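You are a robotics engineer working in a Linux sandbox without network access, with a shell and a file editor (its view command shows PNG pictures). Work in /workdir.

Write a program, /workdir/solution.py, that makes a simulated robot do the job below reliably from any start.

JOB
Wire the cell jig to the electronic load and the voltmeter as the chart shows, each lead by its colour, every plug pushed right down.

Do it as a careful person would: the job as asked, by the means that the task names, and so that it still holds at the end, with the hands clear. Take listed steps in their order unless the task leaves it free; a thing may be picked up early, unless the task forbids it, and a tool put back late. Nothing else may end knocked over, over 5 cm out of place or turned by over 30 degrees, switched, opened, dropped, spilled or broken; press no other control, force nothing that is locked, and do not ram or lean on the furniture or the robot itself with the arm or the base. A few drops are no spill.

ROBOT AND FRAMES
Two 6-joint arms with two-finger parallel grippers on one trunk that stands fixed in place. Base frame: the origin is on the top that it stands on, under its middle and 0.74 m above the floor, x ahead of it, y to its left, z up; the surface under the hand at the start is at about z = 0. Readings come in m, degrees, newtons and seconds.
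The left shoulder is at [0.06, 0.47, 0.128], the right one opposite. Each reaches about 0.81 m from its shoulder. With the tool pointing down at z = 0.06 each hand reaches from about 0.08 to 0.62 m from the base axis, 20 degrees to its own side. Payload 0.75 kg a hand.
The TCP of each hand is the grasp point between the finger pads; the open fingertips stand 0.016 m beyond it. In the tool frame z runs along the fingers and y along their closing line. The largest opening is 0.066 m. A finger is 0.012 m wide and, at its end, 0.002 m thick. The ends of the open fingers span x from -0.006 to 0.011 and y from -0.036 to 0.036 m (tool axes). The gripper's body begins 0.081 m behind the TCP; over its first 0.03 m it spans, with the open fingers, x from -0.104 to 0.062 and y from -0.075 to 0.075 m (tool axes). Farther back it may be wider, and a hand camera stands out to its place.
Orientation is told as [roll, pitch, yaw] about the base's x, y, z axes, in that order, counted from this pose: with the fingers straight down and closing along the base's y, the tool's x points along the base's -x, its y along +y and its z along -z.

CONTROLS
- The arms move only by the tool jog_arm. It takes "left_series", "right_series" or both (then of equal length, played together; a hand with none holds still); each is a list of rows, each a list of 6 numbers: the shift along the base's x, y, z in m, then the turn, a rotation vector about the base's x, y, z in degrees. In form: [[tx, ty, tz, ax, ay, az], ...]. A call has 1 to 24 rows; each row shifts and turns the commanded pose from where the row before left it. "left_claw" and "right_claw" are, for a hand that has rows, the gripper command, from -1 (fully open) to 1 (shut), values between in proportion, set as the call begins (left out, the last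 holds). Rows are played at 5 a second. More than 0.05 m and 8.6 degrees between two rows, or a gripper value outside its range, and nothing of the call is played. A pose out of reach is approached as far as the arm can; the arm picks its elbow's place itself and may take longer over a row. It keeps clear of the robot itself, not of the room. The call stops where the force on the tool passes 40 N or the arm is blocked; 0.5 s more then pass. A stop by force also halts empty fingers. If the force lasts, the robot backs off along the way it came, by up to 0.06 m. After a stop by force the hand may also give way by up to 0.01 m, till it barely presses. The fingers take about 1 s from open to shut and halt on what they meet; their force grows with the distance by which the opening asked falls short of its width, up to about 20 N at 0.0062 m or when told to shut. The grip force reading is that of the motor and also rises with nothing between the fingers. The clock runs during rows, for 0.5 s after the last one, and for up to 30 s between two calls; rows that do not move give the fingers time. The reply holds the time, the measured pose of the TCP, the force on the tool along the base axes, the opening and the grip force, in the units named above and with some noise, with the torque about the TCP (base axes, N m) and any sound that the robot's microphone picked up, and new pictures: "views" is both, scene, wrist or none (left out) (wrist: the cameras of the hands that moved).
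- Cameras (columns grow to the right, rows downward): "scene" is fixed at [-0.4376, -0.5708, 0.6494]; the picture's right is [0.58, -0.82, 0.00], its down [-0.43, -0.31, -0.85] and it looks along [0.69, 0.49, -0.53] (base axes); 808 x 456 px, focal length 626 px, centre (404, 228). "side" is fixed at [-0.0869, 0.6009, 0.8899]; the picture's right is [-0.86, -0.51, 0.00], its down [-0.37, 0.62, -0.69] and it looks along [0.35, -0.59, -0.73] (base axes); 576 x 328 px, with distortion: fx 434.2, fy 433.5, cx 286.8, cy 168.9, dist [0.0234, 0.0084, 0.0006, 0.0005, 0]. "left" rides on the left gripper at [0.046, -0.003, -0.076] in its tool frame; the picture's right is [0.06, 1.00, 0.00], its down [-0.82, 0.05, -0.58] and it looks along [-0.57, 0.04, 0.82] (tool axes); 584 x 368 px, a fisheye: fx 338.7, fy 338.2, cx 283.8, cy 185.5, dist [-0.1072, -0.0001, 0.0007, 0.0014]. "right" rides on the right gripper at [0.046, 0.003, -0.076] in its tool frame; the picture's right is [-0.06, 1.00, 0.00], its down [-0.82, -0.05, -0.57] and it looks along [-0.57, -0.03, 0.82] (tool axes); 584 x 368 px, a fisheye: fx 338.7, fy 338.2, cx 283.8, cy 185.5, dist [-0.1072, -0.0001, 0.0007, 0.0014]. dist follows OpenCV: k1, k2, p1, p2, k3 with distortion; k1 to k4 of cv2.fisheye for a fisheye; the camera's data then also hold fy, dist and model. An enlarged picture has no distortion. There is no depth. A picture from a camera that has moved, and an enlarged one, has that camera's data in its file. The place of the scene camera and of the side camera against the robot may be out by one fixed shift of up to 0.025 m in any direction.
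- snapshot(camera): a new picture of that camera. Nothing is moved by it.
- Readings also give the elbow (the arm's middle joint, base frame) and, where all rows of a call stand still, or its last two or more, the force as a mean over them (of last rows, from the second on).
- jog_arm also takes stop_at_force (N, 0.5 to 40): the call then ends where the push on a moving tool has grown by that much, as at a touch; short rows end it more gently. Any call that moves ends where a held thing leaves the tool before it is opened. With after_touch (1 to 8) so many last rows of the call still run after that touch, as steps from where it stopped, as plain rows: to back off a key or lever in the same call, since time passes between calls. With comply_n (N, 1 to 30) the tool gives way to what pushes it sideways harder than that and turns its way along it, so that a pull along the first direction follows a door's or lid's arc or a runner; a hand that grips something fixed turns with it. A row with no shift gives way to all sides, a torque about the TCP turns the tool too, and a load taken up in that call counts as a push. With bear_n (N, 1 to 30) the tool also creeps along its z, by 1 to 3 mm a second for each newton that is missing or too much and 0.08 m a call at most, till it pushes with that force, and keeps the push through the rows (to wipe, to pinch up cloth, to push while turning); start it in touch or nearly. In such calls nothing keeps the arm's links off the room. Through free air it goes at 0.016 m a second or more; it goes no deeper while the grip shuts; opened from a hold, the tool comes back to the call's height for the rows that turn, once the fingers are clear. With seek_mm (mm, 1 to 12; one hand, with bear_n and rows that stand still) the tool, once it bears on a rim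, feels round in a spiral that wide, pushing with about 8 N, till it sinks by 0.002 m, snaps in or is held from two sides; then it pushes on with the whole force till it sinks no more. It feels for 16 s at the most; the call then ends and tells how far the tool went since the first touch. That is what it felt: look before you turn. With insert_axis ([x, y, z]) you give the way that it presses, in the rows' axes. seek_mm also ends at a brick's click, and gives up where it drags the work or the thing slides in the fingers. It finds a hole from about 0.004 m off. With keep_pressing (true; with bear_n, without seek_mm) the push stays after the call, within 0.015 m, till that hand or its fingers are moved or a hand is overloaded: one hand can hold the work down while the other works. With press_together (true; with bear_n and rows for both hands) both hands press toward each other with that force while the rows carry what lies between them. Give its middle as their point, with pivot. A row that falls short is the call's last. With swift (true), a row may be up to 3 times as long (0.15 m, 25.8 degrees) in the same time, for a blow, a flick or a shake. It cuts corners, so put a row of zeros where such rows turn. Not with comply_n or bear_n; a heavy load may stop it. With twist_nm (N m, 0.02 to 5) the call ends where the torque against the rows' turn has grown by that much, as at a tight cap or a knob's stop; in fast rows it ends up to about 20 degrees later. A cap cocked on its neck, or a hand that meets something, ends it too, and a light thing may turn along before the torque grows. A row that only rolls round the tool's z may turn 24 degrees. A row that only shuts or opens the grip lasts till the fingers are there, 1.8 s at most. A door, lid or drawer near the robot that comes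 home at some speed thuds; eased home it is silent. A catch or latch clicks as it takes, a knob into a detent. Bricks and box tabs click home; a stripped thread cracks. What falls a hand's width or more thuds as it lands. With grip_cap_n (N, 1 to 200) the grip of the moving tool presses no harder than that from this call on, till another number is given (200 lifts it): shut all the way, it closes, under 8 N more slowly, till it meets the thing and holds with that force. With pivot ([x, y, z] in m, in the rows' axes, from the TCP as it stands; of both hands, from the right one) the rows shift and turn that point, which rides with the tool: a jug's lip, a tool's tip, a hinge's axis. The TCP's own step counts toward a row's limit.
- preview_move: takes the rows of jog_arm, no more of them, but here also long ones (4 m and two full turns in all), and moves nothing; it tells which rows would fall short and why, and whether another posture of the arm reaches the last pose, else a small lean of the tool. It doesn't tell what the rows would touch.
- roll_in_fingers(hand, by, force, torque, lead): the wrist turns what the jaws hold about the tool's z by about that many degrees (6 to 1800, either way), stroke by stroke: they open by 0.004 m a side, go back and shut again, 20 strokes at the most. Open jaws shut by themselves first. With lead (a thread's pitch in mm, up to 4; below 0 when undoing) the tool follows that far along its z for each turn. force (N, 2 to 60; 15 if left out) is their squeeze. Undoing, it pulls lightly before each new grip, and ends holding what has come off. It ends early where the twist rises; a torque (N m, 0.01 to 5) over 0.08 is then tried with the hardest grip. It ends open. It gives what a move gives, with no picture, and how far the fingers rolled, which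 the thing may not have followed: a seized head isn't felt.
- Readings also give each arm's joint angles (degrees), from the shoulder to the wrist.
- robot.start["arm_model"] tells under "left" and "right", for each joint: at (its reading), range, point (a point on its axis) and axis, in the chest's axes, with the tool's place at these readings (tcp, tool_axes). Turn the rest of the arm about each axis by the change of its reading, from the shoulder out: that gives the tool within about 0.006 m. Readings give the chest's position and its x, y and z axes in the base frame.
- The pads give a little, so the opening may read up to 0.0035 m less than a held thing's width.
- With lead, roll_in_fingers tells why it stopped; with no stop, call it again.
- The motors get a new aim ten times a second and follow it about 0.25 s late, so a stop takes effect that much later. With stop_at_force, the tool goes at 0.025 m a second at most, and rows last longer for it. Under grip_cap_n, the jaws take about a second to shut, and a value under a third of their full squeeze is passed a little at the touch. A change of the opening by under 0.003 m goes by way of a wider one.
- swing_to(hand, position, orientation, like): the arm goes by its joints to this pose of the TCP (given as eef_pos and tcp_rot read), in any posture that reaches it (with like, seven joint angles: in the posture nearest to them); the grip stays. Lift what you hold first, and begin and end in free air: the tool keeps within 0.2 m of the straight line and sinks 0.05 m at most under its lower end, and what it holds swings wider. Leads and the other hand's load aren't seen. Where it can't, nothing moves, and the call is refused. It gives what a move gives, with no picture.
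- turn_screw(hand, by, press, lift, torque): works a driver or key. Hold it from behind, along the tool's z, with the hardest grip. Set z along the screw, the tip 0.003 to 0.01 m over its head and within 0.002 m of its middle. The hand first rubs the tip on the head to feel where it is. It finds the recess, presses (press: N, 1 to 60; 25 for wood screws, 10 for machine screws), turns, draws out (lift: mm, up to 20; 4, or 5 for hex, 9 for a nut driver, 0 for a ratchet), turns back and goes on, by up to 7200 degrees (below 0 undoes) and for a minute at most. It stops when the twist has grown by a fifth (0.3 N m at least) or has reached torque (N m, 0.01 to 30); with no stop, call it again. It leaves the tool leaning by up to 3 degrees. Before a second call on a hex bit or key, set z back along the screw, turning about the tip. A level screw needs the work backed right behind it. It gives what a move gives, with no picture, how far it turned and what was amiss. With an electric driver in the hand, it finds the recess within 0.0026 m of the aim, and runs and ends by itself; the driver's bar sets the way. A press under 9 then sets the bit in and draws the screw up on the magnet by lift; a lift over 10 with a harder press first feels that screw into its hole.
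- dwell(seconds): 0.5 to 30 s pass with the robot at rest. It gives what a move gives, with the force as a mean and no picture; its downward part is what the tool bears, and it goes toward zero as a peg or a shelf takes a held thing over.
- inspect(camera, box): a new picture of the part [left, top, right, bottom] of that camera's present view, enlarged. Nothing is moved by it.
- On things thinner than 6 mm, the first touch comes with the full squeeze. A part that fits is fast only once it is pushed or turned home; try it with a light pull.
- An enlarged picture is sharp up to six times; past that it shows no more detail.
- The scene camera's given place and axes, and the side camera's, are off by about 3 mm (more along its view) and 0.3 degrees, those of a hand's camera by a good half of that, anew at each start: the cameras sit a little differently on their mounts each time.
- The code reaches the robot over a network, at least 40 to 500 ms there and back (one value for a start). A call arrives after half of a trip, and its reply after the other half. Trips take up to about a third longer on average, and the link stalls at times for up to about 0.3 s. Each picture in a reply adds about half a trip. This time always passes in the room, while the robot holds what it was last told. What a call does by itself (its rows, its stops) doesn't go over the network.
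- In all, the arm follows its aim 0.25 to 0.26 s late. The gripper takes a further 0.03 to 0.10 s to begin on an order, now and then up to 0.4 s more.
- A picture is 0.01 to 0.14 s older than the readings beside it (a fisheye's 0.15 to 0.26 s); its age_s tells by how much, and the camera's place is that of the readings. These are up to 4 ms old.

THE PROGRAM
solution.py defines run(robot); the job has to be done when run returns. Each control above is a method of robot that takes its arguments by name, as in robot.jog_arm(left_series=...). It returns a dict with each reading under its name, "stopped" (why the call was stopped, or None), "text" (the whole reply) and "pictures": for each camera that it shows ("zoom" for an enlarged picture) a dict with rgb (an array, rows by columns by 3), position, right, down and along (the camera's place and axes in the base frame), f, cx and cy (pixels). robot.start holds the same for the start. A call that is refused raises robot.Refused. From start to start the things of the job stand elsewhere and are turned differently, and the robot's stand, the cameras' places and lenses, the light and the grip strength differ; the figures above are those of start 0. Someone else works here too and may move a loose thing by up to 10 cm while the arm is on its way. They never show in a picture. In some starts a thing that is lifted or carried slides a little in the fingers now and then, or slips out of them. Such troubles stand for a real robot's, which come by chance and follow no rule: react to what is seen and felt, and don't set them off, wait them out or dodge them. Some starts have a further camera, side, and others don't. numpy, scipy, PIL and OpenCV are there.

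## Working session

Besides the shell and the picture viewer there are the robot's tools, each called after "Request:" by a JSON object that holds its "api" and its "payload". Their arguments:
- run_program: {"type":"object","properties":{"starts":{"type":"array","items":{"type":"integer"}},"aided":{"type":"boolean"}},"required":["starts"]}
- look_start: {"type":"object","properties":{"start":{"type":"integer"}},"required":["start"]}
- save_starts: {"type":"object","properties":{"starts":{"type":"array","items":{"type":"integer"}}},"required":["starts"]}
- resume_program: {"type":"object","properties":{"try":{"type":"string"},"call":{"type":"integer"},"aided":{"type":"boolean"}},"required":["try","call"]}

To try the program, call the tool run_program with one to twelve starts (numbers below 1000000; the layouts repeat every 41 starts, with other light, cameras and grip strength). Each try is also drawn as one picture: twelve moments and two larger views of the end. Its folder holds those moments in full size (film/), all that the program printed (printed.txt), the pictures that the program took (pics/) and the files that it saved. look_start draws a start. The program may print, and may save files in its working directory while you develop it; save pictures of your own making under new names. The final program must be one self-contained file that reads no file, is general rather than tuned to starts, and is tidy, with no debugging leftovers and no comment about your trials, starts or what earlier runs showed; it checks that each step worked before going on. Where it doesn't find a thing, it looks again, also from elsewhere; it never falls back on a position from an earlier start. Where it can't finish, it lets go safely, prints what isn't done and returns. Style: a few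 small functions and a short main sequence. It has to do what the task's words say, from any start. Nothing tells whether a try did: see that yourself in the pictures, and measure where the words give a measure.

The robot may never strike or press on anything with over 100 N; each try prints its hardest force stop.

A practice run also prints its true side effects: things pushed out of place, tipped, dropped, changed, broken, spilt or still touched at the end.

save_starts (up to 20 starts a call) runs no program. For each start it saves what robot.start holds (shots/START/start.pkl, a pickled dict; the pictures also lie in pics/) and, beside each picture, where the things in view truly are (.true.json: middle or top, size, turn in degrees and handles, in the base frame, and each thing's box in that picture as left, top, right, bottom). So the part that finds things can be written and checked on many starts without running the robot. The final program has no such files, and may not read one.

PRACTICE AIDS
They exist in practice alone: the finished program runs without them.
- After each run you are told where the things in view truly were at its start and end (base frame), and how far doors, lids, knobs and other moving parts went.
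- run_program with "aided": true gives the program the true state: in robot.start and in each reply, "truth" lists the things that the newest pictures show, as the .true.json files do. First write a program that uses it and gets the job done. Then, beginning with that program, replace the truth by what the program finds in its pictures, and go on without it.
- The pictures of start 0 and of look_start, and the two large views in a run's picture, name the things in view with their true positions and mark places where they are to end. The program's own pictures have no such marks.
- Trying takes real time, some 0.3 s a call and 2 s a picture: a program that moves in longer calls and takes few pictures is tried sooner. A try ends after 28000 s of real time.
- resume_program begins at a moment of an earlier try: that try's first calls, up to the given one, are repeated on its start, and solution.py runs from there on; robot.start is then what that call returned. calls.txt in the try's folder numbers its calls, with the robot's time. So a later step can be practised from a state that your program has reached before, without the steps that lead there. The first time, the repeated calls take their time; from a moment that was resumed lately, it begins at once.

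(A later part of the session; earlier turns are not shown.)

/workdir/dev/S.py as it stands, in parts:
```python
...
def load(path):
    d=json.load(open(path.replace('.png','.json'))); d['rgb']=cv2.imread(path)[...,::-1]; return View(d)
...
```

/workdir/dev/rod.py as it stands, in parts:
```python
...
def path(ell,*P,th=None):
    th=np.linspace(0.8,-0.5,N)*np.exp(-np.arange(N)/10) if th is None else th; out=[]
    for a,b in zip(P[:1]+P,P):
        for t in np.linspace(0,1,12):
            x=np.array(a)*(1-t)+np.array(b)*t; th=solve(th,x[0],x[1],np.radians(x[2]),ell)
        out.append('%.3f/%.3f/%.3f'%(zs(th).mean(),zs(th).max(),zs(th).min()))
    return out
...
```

Request:
{"api": "run_program", "payload": {"starts": [13325,13328,13333,13338,13342,13346,13349,13350,13353,13357,13360,13364]}}

```text
start 13325: the program ran to its end; ended at 729 s after 563 calls; force stops 1, the hardest at 40 N; side effects: none; picture: runs/056_start13325/film.png
truly, at the start (base frame, m): red test lead middle [0.198, -0.003, 0.004]; red banana plug middle [0.243, 0.216, 0.007], turned -69.0 degrees; red banana plug middle [0.14, -0.218, 0.007], turned 117.0 degrees; black test lead middle [0.235, -0.12, 0.003]; black banana plug middle [0.235, 0.103, 0.007], turned -178.0 degrees; black banana plug middle [0.235, -0.344, 0.007], turned -119.0 degrees; yellow test lead middle [0.126, -0.009, 0.003]; yellow banana plug middle [0.167, 0.21, 0.007], turned -108.0 degrees; yellow banana plug middle [0.085, -0.229, 0.007], turned -109.0 degrees; blue test lead middle [0.178, -0.166, 0.003]; blue banana plug middle [0.194, 0.043, 0.007], turned 154.0 degrees; blue banana plug middle [0.166, -0.379, 0.007], turned 152.0 degrees; electronic load middle [0.333,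 0.071, 0.023], turned -87.0 degrees; cell test jig middle [0.342, -0.125, 0.029], turned -90.0 degrees; wiring chart middle [0.533, -0.087, 0.133], turned -90.0 degrees; bench voltmeter middle [0.342, -0.34, 0.02], turned -90.0 degrees
truly, at the end (base frame, m): red test lead middle [0.306, 0.061, 0.095]; red banana plug middle [0.292, 0.094, 0.058], turned 165.0 degrees; red banana plug middle [0.298, -0.04, 0.046], turned -9.0 degrees; black test lead middle [0.258, -0.032, 0.085]; black banana plug middle [0.295, 0.044, 0.058], turned -180.0 degrees; black banana plug middle [0.271, -0.169, 0.046], turned -24.0 degrees; yellow test lead middle [0.319, -0.228, 0.139]; yellow banana plug middle [0.289, -0.083, 0.046], turned 177.0 degrees; yellow banana plug middle [0.3, -0.365, 0.052], turned -29.0 degrees; blue test lead middle [0.34, -0.228, 0.143]; blue banana plug middle [0.28, -0.126, 0.046], turned 168.0 degrees; blue banana plug middle [0.3, -0.315, 0.052], turned -12.0 degrees; cell sensing card middle [0.283, 0.333, 0.026], turned -90.0 degrees; green terminal plug middle [0.225, 0.333, 0.019], turned -90.0 degrees; yellow blade fuse middle [0.225, 0.413, 0.018], turned -90.0 degrees; silver knob middle [0.16, 0.373, 0.014], turned 90.0 degrees
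Setback: the left arm did not get where it was sent.

start 13328: the program ran to its end; ended at 473 s after 405 calls; force stops 0; side effects: none; picture: runs/056_start13328/film.png
truly, at the start (base frame, m): red test lead middle [0.175, 0.109, 0.003]; red banana plug middle [0.173, 0.332, 0.007], turned -97.0 degrees; red banana plug middle [0.177, -0.115, 0.007], turned -98.0 degrees; black test lead middle [0.293, 0.046, 0.003]; black banana plug middle [0.292, 0.269, 0.007], turned -97.0 degrees; black banana plug middle [0.295, -0.178, 0.007], turned -98.0 degrees; yellow test lead middle [0.157, -0.057, 0.003]; yellow banana plug middle [0.141, 0.165, 0.007], turned -93.0 degrees; yellow banana plug middle [0.173, -0.28, 0.007], turned -94.0 degrees; blue test lead middle [0.243, 0.081, 0.003]; blue banana plug middle [0.235, 0.304, 0.007], turned -95.0 degrees; blue banana plug middle [0.251, -0.143, 0.007], turned -96.0 degrees; electronic load middle [0.392, 0.226, 0.023], turned -87.0 degrees; bench voltmeter middle [0.39, -0.171, 0.02], turned -91.0 degrees; cell test jig middle [0.392, 0.025, 0.029], turned -90.0 degrees; wiring chart middle [0.577, 0.067, 0.133], turned -90.0 degrees
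truly, at the end (base frame, m): red test lead middle [0.385, 0.202, 0.104]; red banana plug middle [0.348, 0.248, 0.058], turned -170.0 degrees; red banana plug middle [0.35, 0.091, 0.046], turned 3.0 degrees; black test lead middle [0.399, 0.079, 0.138]; black banana plug middle [0.351, 0.198, 0.058], turned -179.0 degrees; black banana plug middle [0.35, -0.041, 0.046], turned -2.0 degrees; yellow test lead middle [0.388, -0.086, 0.138]; yellow banana plug middle [0.35, 0.047, 0.046], turned -180.0 degrees; yellow banana plug middle [0.348, -0.195, 0.052], turned 1.0 degrees; blue test lead middle [0.398, -0.066, 0.144]; blue banana plug middle [0.35, 0.003, 0.046], turned 165.0 degrees; blue banana plug middle [0.349, -0.146, 0.052], turned -4.0 degrees; green terminal plug middle [0.275, 0.483, 0.019], turned -90.0 degrees; cell sensing card middle [0.333, 0.483, 0.026], turned -90.0 degrees; silver knob middle [0.21, 0.523, 0.014], turned 90.0 degrees; electronic load middle [0.392, 0.226, 0.023], turned -87.0 degrees

start 13333: the program ran to its end; ended at 712 s after 583 calls; force stops 0; side effects: none; picture: runs/056_start13333/film.png
truly, at the start (base frame, m): red test lead middle [0.205, -0.027, 0.003]; red banana plug middle [0.197, 0.196, 0.007], turned -95.0 degrees; red banana plug middle [0.214, -0.251, 0.007], turned -96.0 degrees; black test lead middle [0.288, -0.018, 0.003]; black banana plug middle [0.281, 0.205, 0.007], turned -96.0 degrees; black banana plug middle [0.294, -0.242, 0.007], turned -97.0 degrees; yellow test lead middle [0.169, 0.047, 0.003]; yellow banana plug middle [0.174, 0.27, 0.007], turned -99.0 degrees; yellow banana plug middle [0.163, -0.176, 0.007], turned -100.0 degrees; blue test lead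 middle [0.249, -0.082, 0.003]; blue banana plug middle [0.237, 0.141, 0.007], turned -94.0 degrees; blue banana plug middle [0.26, -0.305, 0.007], turned -96.0 degrees; cell test jig middle [0.392, -0.025, 0.029], turned -90.0 degrees; electronic load middle [0.38, 0.206, 0.023], turned -83.0 degrees; bench voltmeter middle [0.387, -0.253, 0.02], turned -94.0 degrees; wiring chart middle [0.574, -0.025, 0.133], turned -90.0 degrees
truly, at the end (base frame, m): red test lead middle [0.403, 0.138, 0.133]; red banana plug middle [0.336, 0.225, 0.058], turned -177.0 degrees; red banana plug middle [0.35, 0.041, 0.046], turned -7.0 degrees; black test lead middle [0.395, 0.056, 0.1]; black banana plug middle [0.342, 0.176, 0.058], turned -139.0 degrees; black banana plug middle [0.35, -0.091, 0.046], turned 4.0 degrees; yellow test lead middle [0.37, -0.143, 0.143]; yellow banana plug middle [0.35, -0.003, 0.046], turned 158.0 degrees; yellow banana plug middle [0.344, -0.275, 0.052], turned -7.0 degrees; blue test lead middle [0.401, -0.144, 0.141]; blue banana plug middle [0.35, -0.047, 0.046], turned 160.0 degrees; blue banana plug middle [0.348, -0.225, 0.052], turned -1.0 degrees; green terminal plug middle [0.275, 0.433, 0.019], turned -90.0 degrees; cell sensing card middle [0.333, 0.433, 0.026], turned -90.0 degrees; silver knob middle [0.21, 0.473, 0.014], turned 90.0 degrees; yellow blade fuse middle [0.275, 0.513, 0.018], turned -90.0 degrees
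Setback: could not line the plug up with the black socket of the load.
Setback: no clean grip on the black plug.
Setback: no clean grip on the black plug.
Setback: could not line the plug up with the red socket of the load.
Setback: could not line the plug up with the red socket of the load.

start 13338: the program ran to its end; ended at 782 s after 458 calls; force stops 0; side effects: none; picture: runs/056_start13338/film.png
truly, at the start (base frame, m): red test lead middle [0.194, 0.091, 0.003]; red banana plug middle [0.205, 0.314, 0.007], turned -100.0 degrees; red banana plug middle [0.184, -0.132, 0.007], turned -101.0 degrees; black test lead middle [0.286, 0.042, 0.003]; black banana plug middle [0.287, 0.265, 0.007], turned -98.0 degrees; black banana plug middle [0.286, -0.182, 0.007], turned -99.0 degrees; yellow test lead middle [0.158, 0.115, 0.003]; yellow banana plug middle [0.17, 0.338, 0.007], turned -101.0 degrees; yellow banana plug middle [0.146, -0.108, 0.007], turned -102.0 degrees; blue test lead middle [0.231, 0.0, 0.003]; blue banana plug middle [0.228, 0.224, 0.007], turned -96.0 degrees; blue banana plug middle [0.235, -0.223, 0.007], turned -98.0 degrees; electronic load middle [0.388, 0.217, 0.023], turned -91.0 degrees; bench voltmeter middle [0.382, -0.173, 0.02], turned -88.0 degrees; cell test jig middle [0.392, 0.025, 0.029], turned -90.0 degrees; wiring chart middle [0.582, 0.122, 0.133], turned -90.0 degrees
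truly, at the end (base frame, m): red test lead middle [0.403, 0.136, 0.119]; red banana plug middle [0.346, 0.243, 0.058], turned 178.0 degrees; red banana plug middle [0.35, 0.091, 0.046], turned -2.0 degrees; black test lead middle [0.407, 0.08, 0.12]; black banana plug middle [0.345, 0.193, 0.058], turned 179.0 degrees; black banana plug middle [0.35, -0.041, 0.046], turned -3.0 degrees; yellow test lead middle [0.374, -0.084, 0.147]; yellow banana plug middle [0.35, 0.047, 0.046], turned 179.0 degrees; yellow banana plug middle [0.341, -0.199, 0.052], turned -4.0 degrees; blue test lead middle [0.398, -0.08, 0.143]; blue banana plug middle [0.35, 0.003, 0.046], turned 174.0 degrees; blue banana plug middle [0.339, -0.15, 0.052], turned -8.0 degrees; green terminal plug middle [0.275, 0.483, 0.019], turned -90.0 degrees; cell sensing card middle [0.333, 0.483, 0.026], turned -90.0 degrees; silver knob middle [0.21, 0.523, 0.014], turned 90.0 degrees; electronic load middle [0.388, 0.217, 0.023], turned -91.0 degrees
Setback: could not line the plug up with the black socket of the jig.

start 13342: the program ran to its end; ended at 638 s after 451 calls; force stops 0; side effects: none; picture: runs/056_start13342/film.png
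truly, at the start (base frame, m): red test lead middle [0.25, -0.066, 0.003]; red banana plug middle [0.248, 0.157, 0.007], turned -97.0 degrees; red banana plug middle [0.253, -0.29, 0.007], turned -98.0 degrees; black test lead middle [0.331, -0.087, 0.003]; black banana plug middle [0.337, 0.136, 0.007], turned -99.0 degrees; black banana plug middle [0.326, -0.311, 0.007], turned -100.0 degrees; yellow test lead middle [0.174, -0.131, 0.003]; yellow banana plug middle [0.151, 0.091, 0.007], turned -92.0 degrees; yellow banana plug middle [0.196, -0.354, 0.007], turned -93.0 degrees; blue test lead middle [0.282, -0.073, 0.003]; blue banana plug middle [0.279, 0.15, 0.007], turned -96.0 degrees; blue banana plug middle [0.285, -0.297, 0.007], turned -98.0 degrees; electronic load middle [0.435, 0.147, 0.023], turned -90.0 degrees; cell test jig middle [0.442, -0.075, 0.029], turned -90.0 degrees; wiring chart middle [0.626, -0.089, 0.133], turned -88.0 degrees; bench voltmeter middle [0.425, -0.29, 0.02], turned -87.0 degrees
truly, at the end (base frame, m): red test lead middle [0.452, 0.057, 0.117]; red banana plug middle [0.394, 0.172, 0.058], turned -176.0 degrees; red banana plug middle [0.4, -0.008, 0.046], turned -22.0 degrees; black test lead middle [0.445, -0.009, 0.126]; black banana plug middle [0.394, 0.122, 0.058], turned -177.0 degrees; black banana plug middle [0.399, -0.14, 0.046], turned -2.0 degrees; yellow test lead middle [0.413, -0.196, 0.144]; yellow banana plug middle [0.399, -0.052, 0.046], turned 168.0 degrees; yellow banana plug middle [0.384, -0.317, 0.052], turned -8.0 degrees; blue test lead middle [0.424, -0.193, 0.156]; blue banana plug middle [0.399, -0.096, 0.046], turned 167.0 degrees; blue banana plug middle [0.382, -0.267, 0.052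], turned -22.0 degrees; silver knob middle [0.26, 0.423, 0.014], turned 90.0 degrees; green terminal plug middle [0.325, 0.383, 0.019], turned -90.0 degrees; cell sensing card middle [0.383, 0.383, 0.026], turned -90.0 degrees; yellow blade fuse middle [0.325, 0.463, 0.018], turned -90.0 degrees

start 13346: the program ran to its end; ended at 575 s after 415 calls; force stops 0; side effects: none; picture: runs/056_start13346/film.png
truly, at the start (base frame, m): red test lead middle [0.255, -0.06, 0.003]; red banana plug middle [0.255, 0.164, 0.007], turned -104.0 degrees; red banana plug middle [0.255, -0.283, 0.007], turned -105.0 degrees; black test lead middle [0.337, -0.107, 0.003]; black banana plug middle [0.329, 0.116, 0.007], turned -95.0 degrees; black banana plug middle [0.345, -0.33, 0.007], turned -96.0 degrees; yellow test lead middle [0.217, -0.157, 0.003]; yellow banana plug middle [0.208, 0.066, 0.007], turned -95.0 degrees; yellow banana plug middle [0.226, -0.381, 0.007], turned -96.0 degrees; blue test lead middle [0.293, -0.001, 0.003]; blue banana plug middle [0.299, 0.222, 0.007], turned -99.0 degrees; blue banana plug middle [0.287, -0.225, 0.007], turned -100.0 degrees; electronic load middle [0.439, 0.126, 0.023], turned -84.0 degrees; bench voltmeter middle [0.44, -0.279, 0.02], turned -88.0 degrees; cell test jig middle [0.442, -0.075, 0.029], turned -90.0 degrees; cell sensing card middle [0.383, 0.383, 0.026], turned -90.0 degrees
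truly, at the end (base frame, m): red test lead middle [0.437, 0.041, 0.149]; red banana plug middle [0.395, 0.146, 0.058], turned -176.0 degrees; red banana plug middle [0.4, -0.009, 0.046], turned -12.0 degrees; black test lead middle [0.435, -0.012, 0.148]; black banana plug middle [0.4, 0.096, 0.058], turned -176.0 degrees; black banana plug middle [0.4, -0.141, 0.046], turned -2.0 degrees; yellow test lead middle [0.433, -0.192, 0.138]; yellow banana plug middle [0.4, -0.053, 0.046], turned 168.0 degrees; yellow banana plug middle [0.399, -0.305, 0.052], turned -2.0 degrees; blue test lead middle [0.41, -0.162, 0.083]; blue banana plug middle [0.4, -0.097, 0.046], turned 173.0 degrees; blue banana plug middle [0.398, -0.255, 0.052], turned -2.0 degrees; silver knob middle [0.26, 0.423, 0.014], turned 90.0 degrees; green terminal plug middle [0.325, 0.383, 0.019], turned -90.0 degrees; cell sensing card middle [0.383, 0.383, 0.026], turned -90.0 degrees; yellow blade fuse middle [0.325, 0.463, 0.018], turned -90.0 degrees

start 13349: the program ran to its end; ended at 566 s after 432 calls; force stops 0; side effects: none; picture: runs/056_start13349/film.png
truly, at the start (base frame, m): red test lead middle [0.224, 0.101, 0.003]; red banana plug middle [0.209, 0.324, 0.007], turned -70.0 degrees; red banana plug middle [0.241, -0.122, 0.007], turned -134.0 degrees; black test lead middle [0.335, 0.03, 0.003]; black banana plug middle [0.335, 0.253, 0.007], turned -104.0 degrees; black banana plug middle [0.335, -0.193, 0.007], turned -105.0 degrees; yellow test lead middle [0.193, -0.021, 0.003]; yellow banana plug middle [0.226, 0.2, 0.007], turned 123.0 degrees; yellow banana plug middle [0.161, -0.242, 0.007], turned -81.0 degrees; blue test lead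 middle [0.28, 0.019, 0.003]; blue banana plug middle [0.293, 0.242, 0.007], turned -101.0 degrees; blue banana plug middle [0.268, -0.204, 0.007], turned -102.0 degrees; bench voltmeter middle [0.43, -0.194, 0.02], turned -93.0 degrees; cell test jig middle [0.442, 0.025, 0.029], turned -90.0 degrees; electronic load middle [0.443, 0.236, 0.023], turned -94.0 degrees; wiring chart middle [0.624, 0.025, 0.133], turned -90.0 degrees
truly, at the end (base frame, m): red test lead middle [0.399, 0.198, 0.08]; red banana plug middle [0.403, 0.264, 0.058], turned -176.0 degrees; red banana plug middle [0.4, 0.091, 0.046], turned -10.0 degrees; black test lead middle [0.427, 0.089, 0.149]; black banana plug middle [0.399, 0.214, 0.058], turned -175.0 degrees; black banana plug middle [0.4, -0.041, 0.046], turned 0.0 degrees; yellow test lead middle [0.414, -0.095, 0.146]; yellow banana plug middle [0.4, 0.047, 0.046], turned 170.0 degrees; yellow banana plug middle [0.387, -0.216, 0.052], turned 1.0 degrees; blue test lead middle [0.427, -0.091, 0.158]; blue banana plug middle [0.4, 0.003, 0.046], turned 171.0 degrees; blue banana plug middle [0.389, -0.166, 0.052], turned 1.0 degrees; green terminal plug middle [0.325, 0.483, 0.019], turned -90.0 degrees; silver knob middle [0.26, 0.523, 0.014], turned 90.0 degrees; cell sensing card middle [0.383, 0.483, 0.026], turned -90.0 degrees; electronic load middle [0.443, 0.236, 0.023], turned -94.0 degrees

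start 13350: the program ran to its end; ended at 661 s after 424 calls; force stops 0; side effects: none; picture: runs/056_start13350/film.png
truly, at the start (base frame, m): red test lead middle [0.194, 0.15, 0.003]; red banana plug middle [0.249, 0.367, 0.007], turned -98.0 degrees; red banana plug middle [0.133, -0.065, 0.007], turned -105.0 degrees; black test lead middle [0.286, 0.061, 0.003]; black banana plug middle [0.28, 0.284, 0.007], turned -96.0 degrees; black banana plug middle [0.293, -0.163, 0.007], turned -97.0 degrees; yellow test lead middle [0.141, -0.018, 0.003]; yellow banana plug middle [0.135, 0.205, 0.007], turned -111.0 degrees; yellow banana plug middle [0.14, -0.241, 0.007], turned -110.0 degrees; blue test lead middle [0.206, 0.063, 0.003]; blue banana plug middle [0.221, 0.286, 0.007], turned -99.0 degrees; blue banana plug middle [0.192, -0.161, 0.007], turned -101.0 degrees; bench voltmeter middle [0.386, -0.129, 0.02], turned -90.0 degrees; electronic load middle [0.389, 0.29, 0.023], turned -88.0 degrees; cell test jig middle [0.392, 0.075, 0.029], turned -90.0 degrees; wiring chart middle [0.574, 0.079, 0.133], turned -91.0 degrees
truly, at the end (base frame, m): red test lead middle [0.392, 0.203, 0.144]; red banana plug middle [0.347, 0.314, 0.058], turned -171.0 degrees; red banana plug middle [0.35, 0.141, 0.046], turned 12.0 degrees; black test lead middle [0.387, 0.148, 0.141]; black banana plug middle [0.348, 0.264, 0.058], turned -176.0 degrees; black banana plug middle [0.35, 0.009, 0.046], turned -3.0 degrees; yellow test lead middle [0.382, -0.041, 0.14]; yellow banana plug middle [0.35, 0.097, 0.046], turned -175.0 degrees; yellow banana plug middle [0.344, -0.154, 0.052], turned -3.0 degrees; blue test lead middle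 [0.394, -0.036, 0.149]; blue banana plug middle [0.35, 0.053, 0.046], turned 175.0 degrees; blue banana plug middle [0.344, -0.104, 0.052], turned -2.0 degrees; electronic load middle [0.389, 0.29, 0.023], turned -88.0 degrees; green terminal plug middle [0.275, 0.533, 0.019], turned -90.0 degrees; cell sensing card middle [0.333, 0.533, 0.026], turned -90.0 degrees; silver knob middle [0.21, 0.573, 0.014], turned 90.0 degrees

start 13353: the program ran to its end; ended at 581 s after 438 calls; force stops 0; side effects: none; picture: runs/056_start13353/film.png
truly, at the start (base frame, m): red test lead middle [0.302, -0.112, 0.003]; red banana plug middle [0.295, 0.111, 0.007], turned -93.0 degrees; red banana plug middle [0.324, -0.334, 0.007], turned -83.0 degrees; black test lead middle [0.338, -0.005, 0.003]; black banana plug middle [0.342, 0.218, 0.007], turned -98.0 degrees; black banana plug middle [0.335, -0.229, 0.007], turned -99.0 degrees; yellow test lead middle [0.212, -0.019, 0.003]; yellow banana plug middle [0.226, 0.204, 0.007], turned -101.0 degrees; yellow banana plug middle [0.197, -0.242, 0.007], turned -102.0 degrees; blue test lead middle [0.264, -0.028, 0.003]; blue banana plug middle [0.27, 0.196, 0.007], turned -95.0 degrees; blue banana plug middle [0.257, -0.251, 0.007], turned -98.0 degrees; electronic load middle [0.441, 0.185, 0.023], turned -85.0 degrees; bench voltmeter middle [0.445, -0.218, 0.02], turned -94.0 degrees; cell test jig middle [0.442, -0.025, 0.029], turned -90.0 degrees; wiring chart middle [0.624, -0.025, 0.133], turned -90.0 degrees
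truly, at the end (base frame, m): red test lead middle [0.411, 0.074, 0.097]; red banana plug middle [0.397, 0.206, 0.058], turned 80.0 degrees; red banana plug middle [0.4, 0.041, 0.046], turned -12.0 degrees; black test lead middle [0.436, 0.034, 0.146]; black banana plug middle [0.402, 0.156, 0.058], turned 171.0 degrees; black banana plug middle [0.4, -0.091, 0.046], turned -1.0 degrees; yellow test lead middle [0.401, -0.144, 0.093]; yellow banana plug middle [0.4, -0.003, 0.046], turned 151.0 degrees; yellow banana plug middle [0.401, -0.24, 0.052], turned -2.0 degrees; blue test lead middle [0.434, -0.131, 0.16]; blue banana plug middle [0.4, -0.047, 0.046], turned 152.0 degrees; blue banana plug middle [0.404, -0.19, 0.052], turned -16.0 degrees; green terminal plug middle [0.325, 0.433, 0.019], turned -90.0 degrees; silver knob middle [0.26, 0.473, 0.014], turned 90.0 degrees; cell sensing card middle [0.383, 0.433, 0.026], turned -90.0 degrees; yellow blade fuse middle [0.325, 0.513, 0.018], turned -90.0 degrees

start 13357: the program ran to its end; ended at 604 s after 440 calls; force stops 0; side effects: none; picture: runs/056_start13357/film.png
truly, at the start (base frame, m): red test lead middle [0.111, 0.118, 0.003]; red banana plug middle [0.148, 0.338, 0.007], turned 128.0 degrees; red banana plug middle [0.075, -0.101, 0.007], turned 44.0 degrees; black test lead middle [0.226, 0.074, 0.003]; black banana plug middle [0.228, 0.298, 0.007], turned -98.0 degrees; black banana plug middle [0.225, -0.149, 0.007], turned -99.0 degrees; yellow test lead middle [0.122, 0.029, 0.004]; yellow banana plug middle [0.092, 0.247, 0.007], turned -58.0 degrees; yellow banana plug middle [0.159, -0.188, 0.007], turned 179.0 degrees; blue test lead middle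 [0.188, 0.076, 0.003]; blue banana plug middle [0.183, 0.3, 0.007], turned -96.0 degrees; blue banana plug middle [0.194, -0.147, 0.007], turned -97.0 degrees; bench voltmeter middle [0.328, -0.141, 0.02], turned -97.0 degrees; cell test jig middle [0.342, 0.075, 0.029], turned -90.0 degrees; wiring chart middle [0.532, 0.074, 0.133], turned -90.0 degrees; electronic load middle [0.335, 0.277, 0.023], turned -88.0 degrees
truly, at the end (base frame, m): red test lead middle [0.356, 0.198, 0.128]; red banana plug middle [0.292, 0.3, 0.058], turned -173.0 degrees; red banana plug middle [0.3, 0.141, 0.046], turned -3.0 degrees; black test lead middle [0.348, 0.117, 0.126]; black banana plug middle [0.294, 0.25, 0.058], turned 177.0 degrees; black banana plug middle [0.3, 0.009, 0.046], turned 10.0 degrees; yellow test lead middle [0.324, -0.039, 0.142]; yellow banana plug middle [0.3, 0.097, 0.046], turned 167.0 degrees; yellow banana plug middle [0.283, -0.161, 0.052], turned -5.0 degrees; blue test lead middle [0.338, -0.04, 0.151]; blue banana plug middle [0.3, 0.053, 0.046], turned 166.0 degrees; blue banana plug middle [0.289, -0.111, 0.052], turned -13.0 degrees; electronic load middle [0.335, 0.277, 0.023], turned -88.0 degrees; cell sensing card middle [0.283, 0.533, 0.026], turned -90.0 degrees; green terminal plug middle [0.225, 0.533, 0.019], turned -90.0 degrees; cell sensing card middle [0.345, 0.533, 0.026], turned 90.0 degrees
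Setback: could not line the plug up with the blue socket of the voltmeter.

start 13360: the program ran to its end; ended at 635 s after 436 calls; force stops 0; side effects: none; picture: runs/056_start13360/film.png
truly, at the start (base frame, m): red test lead middle [0.203, 0.041, 0.003]; red banana plug middle [0.196, 0.264, 0.007], turned -96.0 degrees; red banana plug middle [0.209, -0.182, 0.007], turned -97.0 degrees; black test lead middle [0.278, 0.134, 0.003]; black banana plug middle [0.271, 0.357, 0.007], turned -95.0 degrees; black banana plug middle [0.286, -0.09, 0.007], turned -96.0 degrees; yellow test lead middle [0.124, -0.031, 0.003]; yellow banana plug middle [0.18, 0.185, 0.007], turned -112.0 degrees; yellow banana plug middle [0.069, -0.248, 0.007], turned -113.0 degrees; blue test lead middle [0.242, -0.048, 0.003]; blue banana plug middle [0.227, 0.174, 0.007], turned -94.0 degrees; blue banana plug middle [0.257, -0.272, 0.007], turned -95.0 degrees; electronic load middle [0.381, 0.249, 0.023], turned -96.0 degrees; bench voltmeter middle [0.382, -0.191, 0.02], turned -100.0 degrees; cell test jig middle [0.392, 0.025, 0.029], turned -90.0 degrees; wiring chart middle [0.585, 0.036, 0.133], turned -90.0 degrees
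truly, at the end (base frame, m): red test lead middle [0.393, 0.161, 0.131]; red banana plug middle [0.342, 0.278, 0.058], turned -176.0 degrees; red banana plug middle [0.349, 0.09, 0.046], turned -3.0 degrees; black test lead middle [0.384, 0.099, 0.134]; black banana plug middle [0.336, 0.229, 0.058], turned -171.0 degrees; black banana plug middle [0.35, -0.042, 0.046], turned 5.0 degrees; yellow test lead middle [0.364, -0.095, 0.145]; yellow banana plug middle [0.35, 0.046, 0.046], turned 180.0 degrees; yellow banana plug middle [0.337, -0.208, 0.052], turned -11.0 degrees; blue test lead middle [0.379, -0.086, 0.159]; blue banana plug middle [0.35, 0.002, 0.046], turned 169.0 degrees; blue banana plug middle [0.345, -0.159, 0.052], turned -10.0 degrees; green terminal plug middle [0.275, 0.483, 0.019], turned -90.0 degrees; cell sensing card middle [0.333, 0.483, 0.026], turned -90.0 degrees; electronic load middle [0.381, 0.249, 0.023], turned -96.0 degrees; silver knob middle [0.21, 0.523, 0.014], turned 90.0 degrees

start 13364: the program ran to its end; ended at 495 s after 422 calls; force stops 0; side effects: none; picture: runs/056_start13364/film.png
truly, at the start (base frame, m): red test lead middle [0.299, 0.059, 0.003]; red banana plug middle [0.346, 0.276, 0.007], turned 110.0 degrees; red banana plug middle [0.247, -0.156, 0.007], turned 82.0 degrees; black test lead middle [0.335, -0.07, 0.003]; black banana plug middle [0.335, 0.153, 0.007], turned -171.0 degrees; black banana plug middle [0.335, -0.293, 0.007], turned -105.0 degrees; yellow test lead middle [0.194, -0.124, 0.003]; yellow banana plug middle [0.223, 0.098, 0.007], turned -105.0 degrees; yellow banana plug middle [0.166, -0.345, 0.007], turned -106.0 degrees; blue test lead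 middle [0.292, -0.052, 0.004]; blue banana plug middle [0.285, 0.167, 0.007], turned -62.0 degrees; blue banana plug middle [0.298, -0.272, 0.007], turned 178.0 degrees; cell test jig middle [0.442, -0.075, 0.029], turned -90.0 degrees; electronic load middle [0.434, 0.13, 0.023], turned -94.0 degrees; bench voltmeter middle [0.423, -0.296, 0.02], turned -89.0 degrees; wiring chart middle [0.624, -0.075, 0.133], turned -90.0 degrees
truly, at the end (base frame, m): red test lead middle [0.448, 0.044, 0.12]; red banana plug middle [0.394, 0.158, 0.058], turned 172.0 degrees; red banana plug middle [0.4, -0.009, 0.046], turned -21.0 degrees; black test lead middle [0.449, -0.019, 0.126]; black banana plug middle [0.391, 0.108, 0.058], turned 177.0 degrees; black banana plug middle [0.4, -0.141, 0.046], turned -2.0 degrees; yellow test lead middle [0.411, -0.201, 0.142]; yellow banana plug middle [0.4, -0.053, 0.046], turned 157.0 degrees; yellow banana plug middle [0.382, -0.322, 0.052], turned -13.0 degrees; blue test lead middle [0.424, -0.196, 0.155]; blue banana plug middle [0.4, -0.097, 0.046], turned 153.0 degrees; blue banana plug middle [0.381, -0.272, 0.052], turned -27.0 degrees; silver knob middle [0.26, 0.423, 0.014], turned 90.0 degrees; green terminal plug middle [0.325, 0.383, 0.019], turned -90.0 degrees; cell sensing card middle [0.383, 0.383, 0.026], turned -90.0 degrees; yellow blade fuse middle [0.325, 0.463, 0.018], turned -90.0 degrees
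```

```bash
cd /workdir; grep -n -i "stop\|force\|refus" runs/056_start13325/calls.txt | head; cat runs/056_start13325/printed.txt; ls runs/056_start13325/film; cat dev/track.py
```

```text
Setback: the left arm did not get where it was sent.
00_0s.png
01_38s.png
02_64s.png
03_100s.png
04_124s.png
05_179s.png
06_226s.png
07_311s.png
08_386s.png
09_532s.png
10_626s.png
11_729s.png
import json,glob,os,sys
run,a,b=sys.argv[1],int(sys.argv[2]),int(sys.argv[3])
calls=[l.split() for l in open(f'runs/{run}/calls.txt')]
ins=[c for c in calls if c[-1]=='inspect']
fs=sorted(glob.glob(f'runs/{run}/pics/*_zoom.json'),key=lambda f:int(os.path.basename(f).split('_')[0]))
for f,c in zip(fs,ins):
    n=int(os.path.basename(f).split('_')[0])
    if a<=n<=b:
        d=json.load(open(f)); print(f'p{n}c{c[0]}',*[round(1000*x) for x in d['position']],end='; ')
```

View /workdir/runs/056_start13325/film.png

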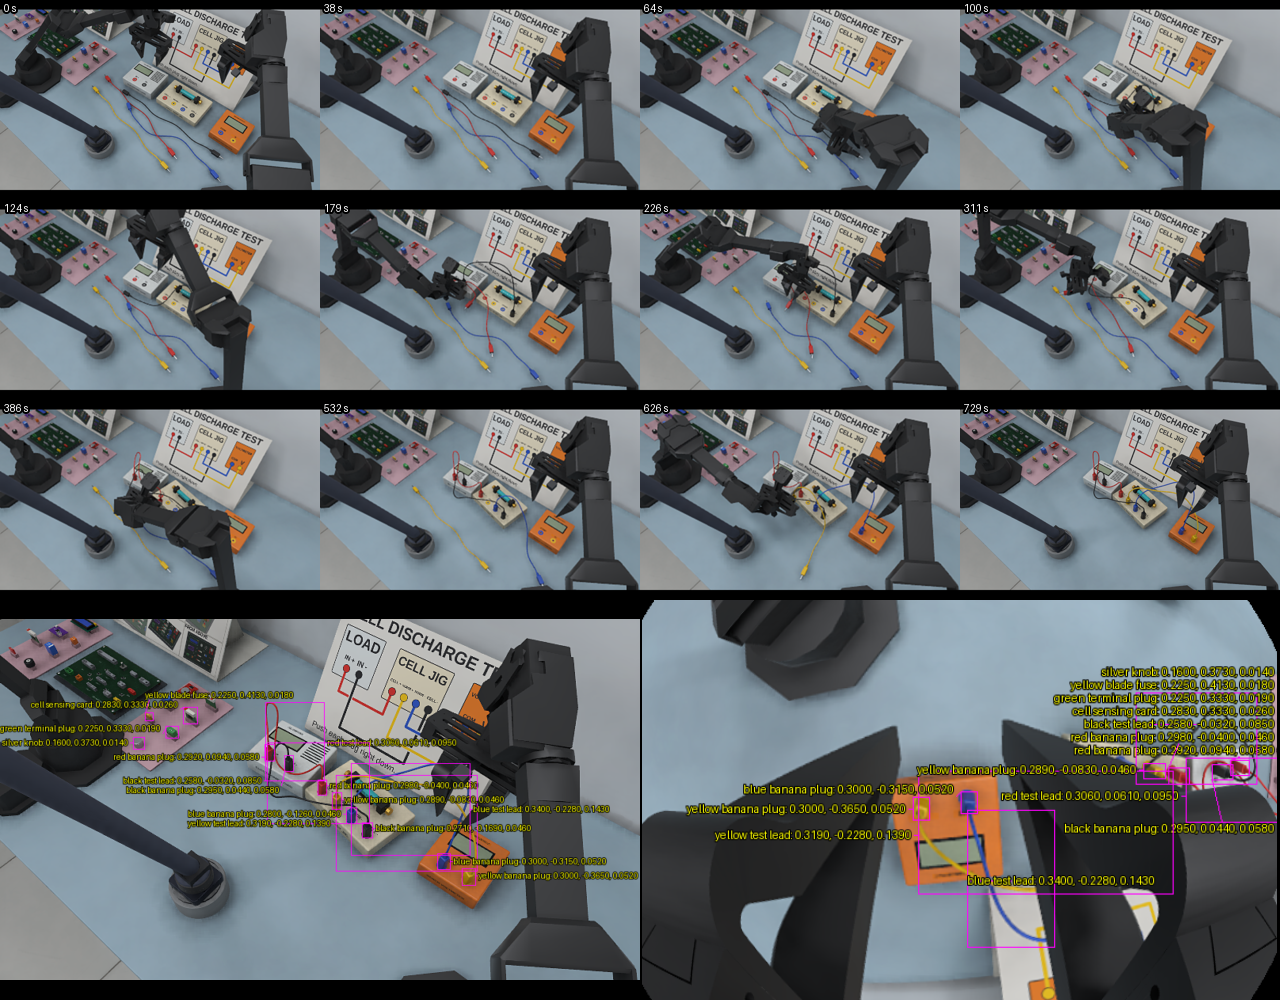

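```bash
cd /workdir && python - <<'EOF'
import json,glob,os
from PIL import Image, ImageDraw
run='056_start13325'
calls=[l.split() for l in open(f'runs/{run}/calls.txt')]
ins=[c for c in calls if c[-1]=='inspect']
fs=sorted(glob.glob(f'runs/{run}/pics/*_zoom.json'),key=lambda f:int(os.path.basename(f).split('_')[0]))
sel=[(f,c) for f,c in zip(fs,ins) if 200<float(c[1])<320]
print(len(sel), len(fs), len(ins))
S=250; cols=7
im=Image.new('RGB',(S*cols,S*((len(sel)+cols-1)//cols)))
for i,(f,c) in enumerate(sel):
    x=Image.open(f[:-5]+'.png').convert('RGB'); x.thumbnail((S,S)); d=json.load(open(f))
    ImageDraw.Draw(x).text((4,4),f"{os.path.basename(f)[:3]} c{c[0]} {c[1]}s {[round(1000*v) for v in d['position']]}",fill=(255,0,255))
    im.paste(x,((i%cols)*S,(i//cols)*S))
im.save('dev/out/sheet.png')
EOF
```

```text
29 196 196
```

View /workdir/dev/out/sheet.png

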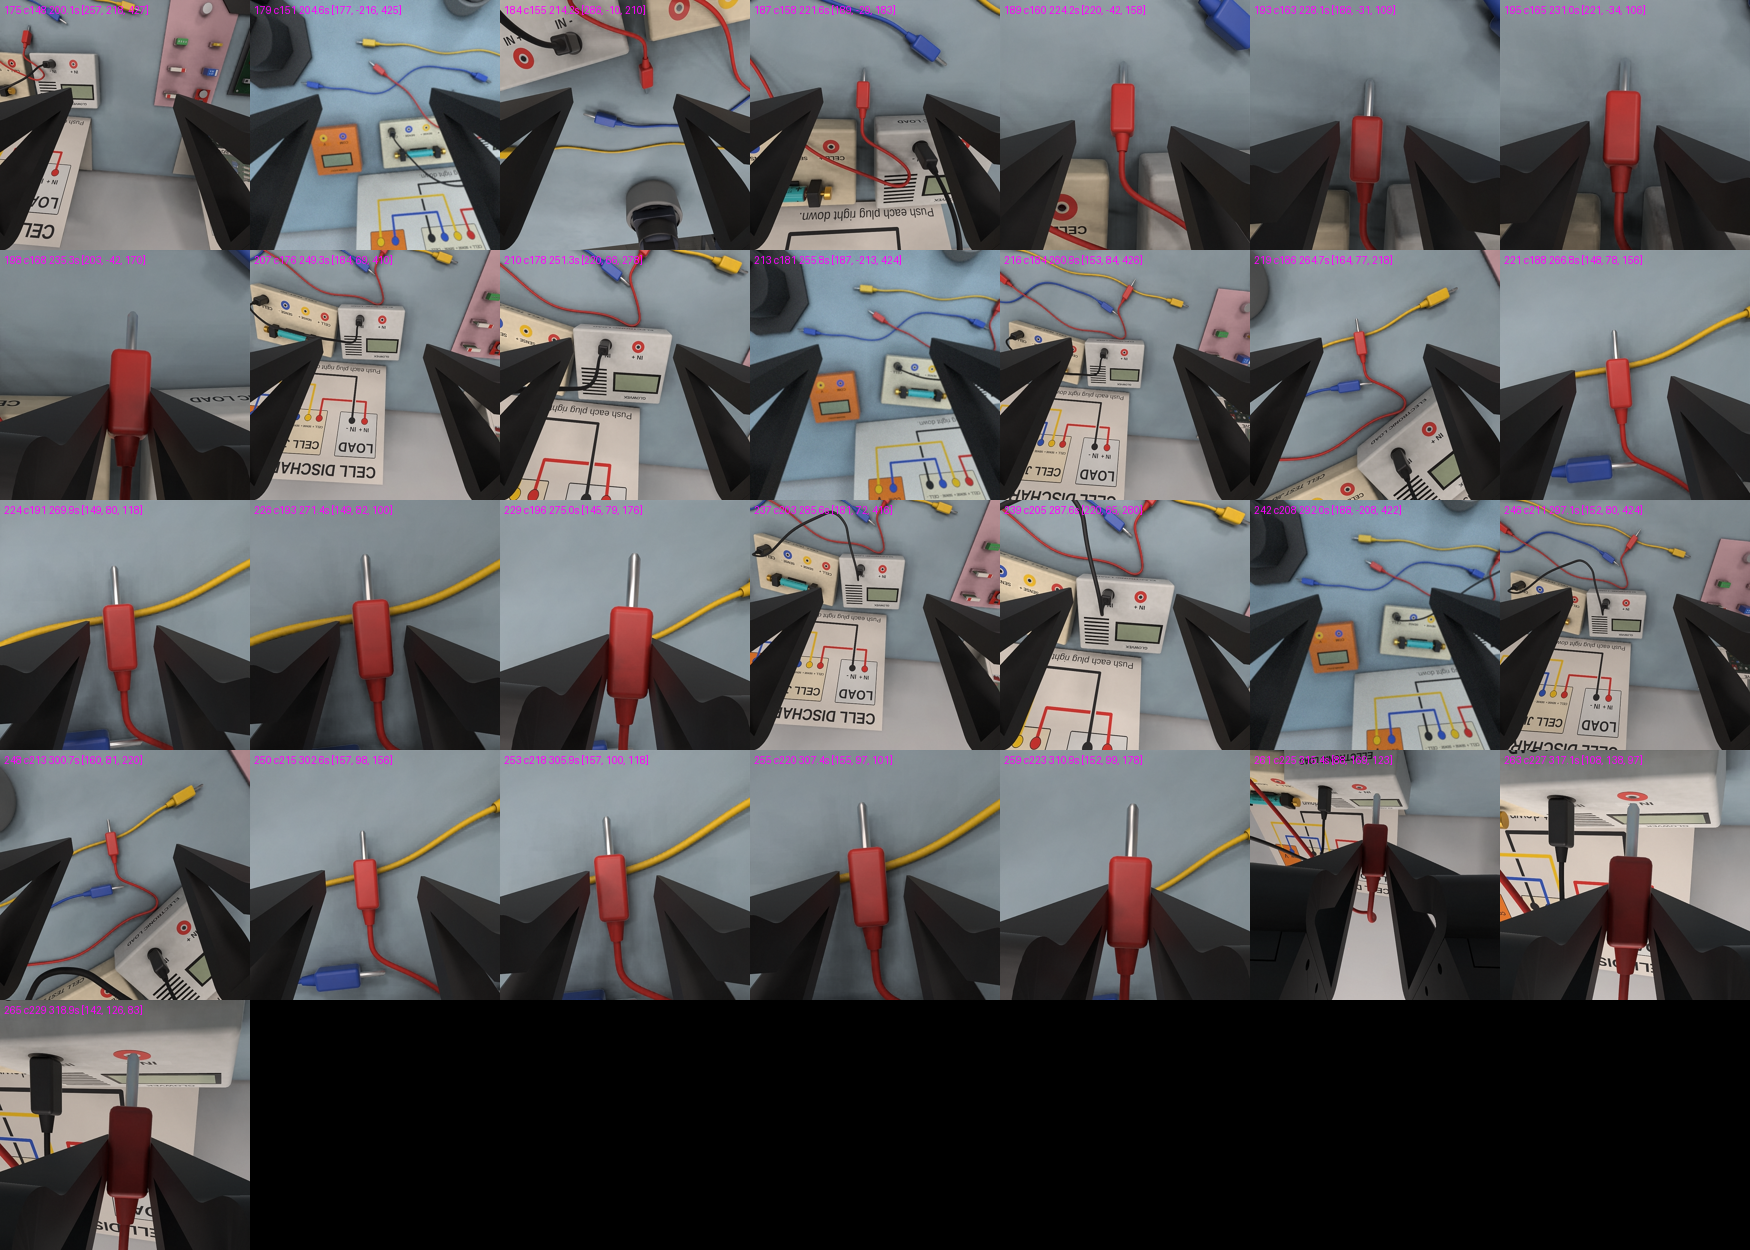

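```bash
cd /workdir && python - <<'EOF'
import json,glob,os
from PIL import Image, ImageDraw
run='056_start13325'
calls=[l.split() for l in open(f'runs/{run}/calls.txt')]
ins=[c for c in calls if c[-1]=='inspect']
fs=sorted(glob.glob(f'runs/{run}/pics/*_zoom.json'),key=lambda f:int(os.path.basename(f).split('_')[0]))
sel=[(f,c) for f,c in zip(fs,ins) if 150<float(c[1])<201]
S=300; cols=6
n=len(sel)+2
im=Image.new('RGB',(S*cols,S*((len(sel)+cols-1)//cols)+456))
for i,(f,c) in enumerate(sel):
    x=Image.open(f[:-5]+'.png').convert('RGB'); x.thumbnail((S,S)); d=json.load(open(f))
    ImageDraw.Draw(x).text((4,4),f"{os.path.basename(f)[:3]} c{c[0]} {c[1]}s {[round(1000*v) for v in d['position']]}",fill=(255,0,255))
    im.paste(x,((i%cols)*S,(i//cols)*S))
for i,n in enumerate(['05_179s','06_226s']): im.paste(Image.open(f'runs/{run}/film/{n}.png').convert('RGB'),(808*i,im.height-456))
im.save('dev/out/sheet.png')
print([' '.join(c) for c in calls if 170<float(c[1])<201])
EOF
```

```text
['126 170.9 s jog_arm', '127 171.1 s inspect', '128 172.5 s jog_arm', '129 173.7 s jog_arm', '130 174.9 s jog_arm', '131 176.1 s jog_arm', '132 177.4 s jog_arm', '133 178.8 s jog_arm', '134 180.2 s jog_arm', '135 181.9 s jog_arm', '136 182.0 s inspect', '137 183.2 s jog_arm', '138 184.6 s jog_arm', '139 186.0 s jog_arm', '140 187.1 s jog_arm', '141 190.1 s jog_arm', '142 190.3 s inspect', '143 193.2 s jog_arm', '144 195.0 s jog_arm', '145 195.1 s inspect', '146 198.2 s jog_arm', '147 199.9 s jog_arm', '148 200.1 s inspect']
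```

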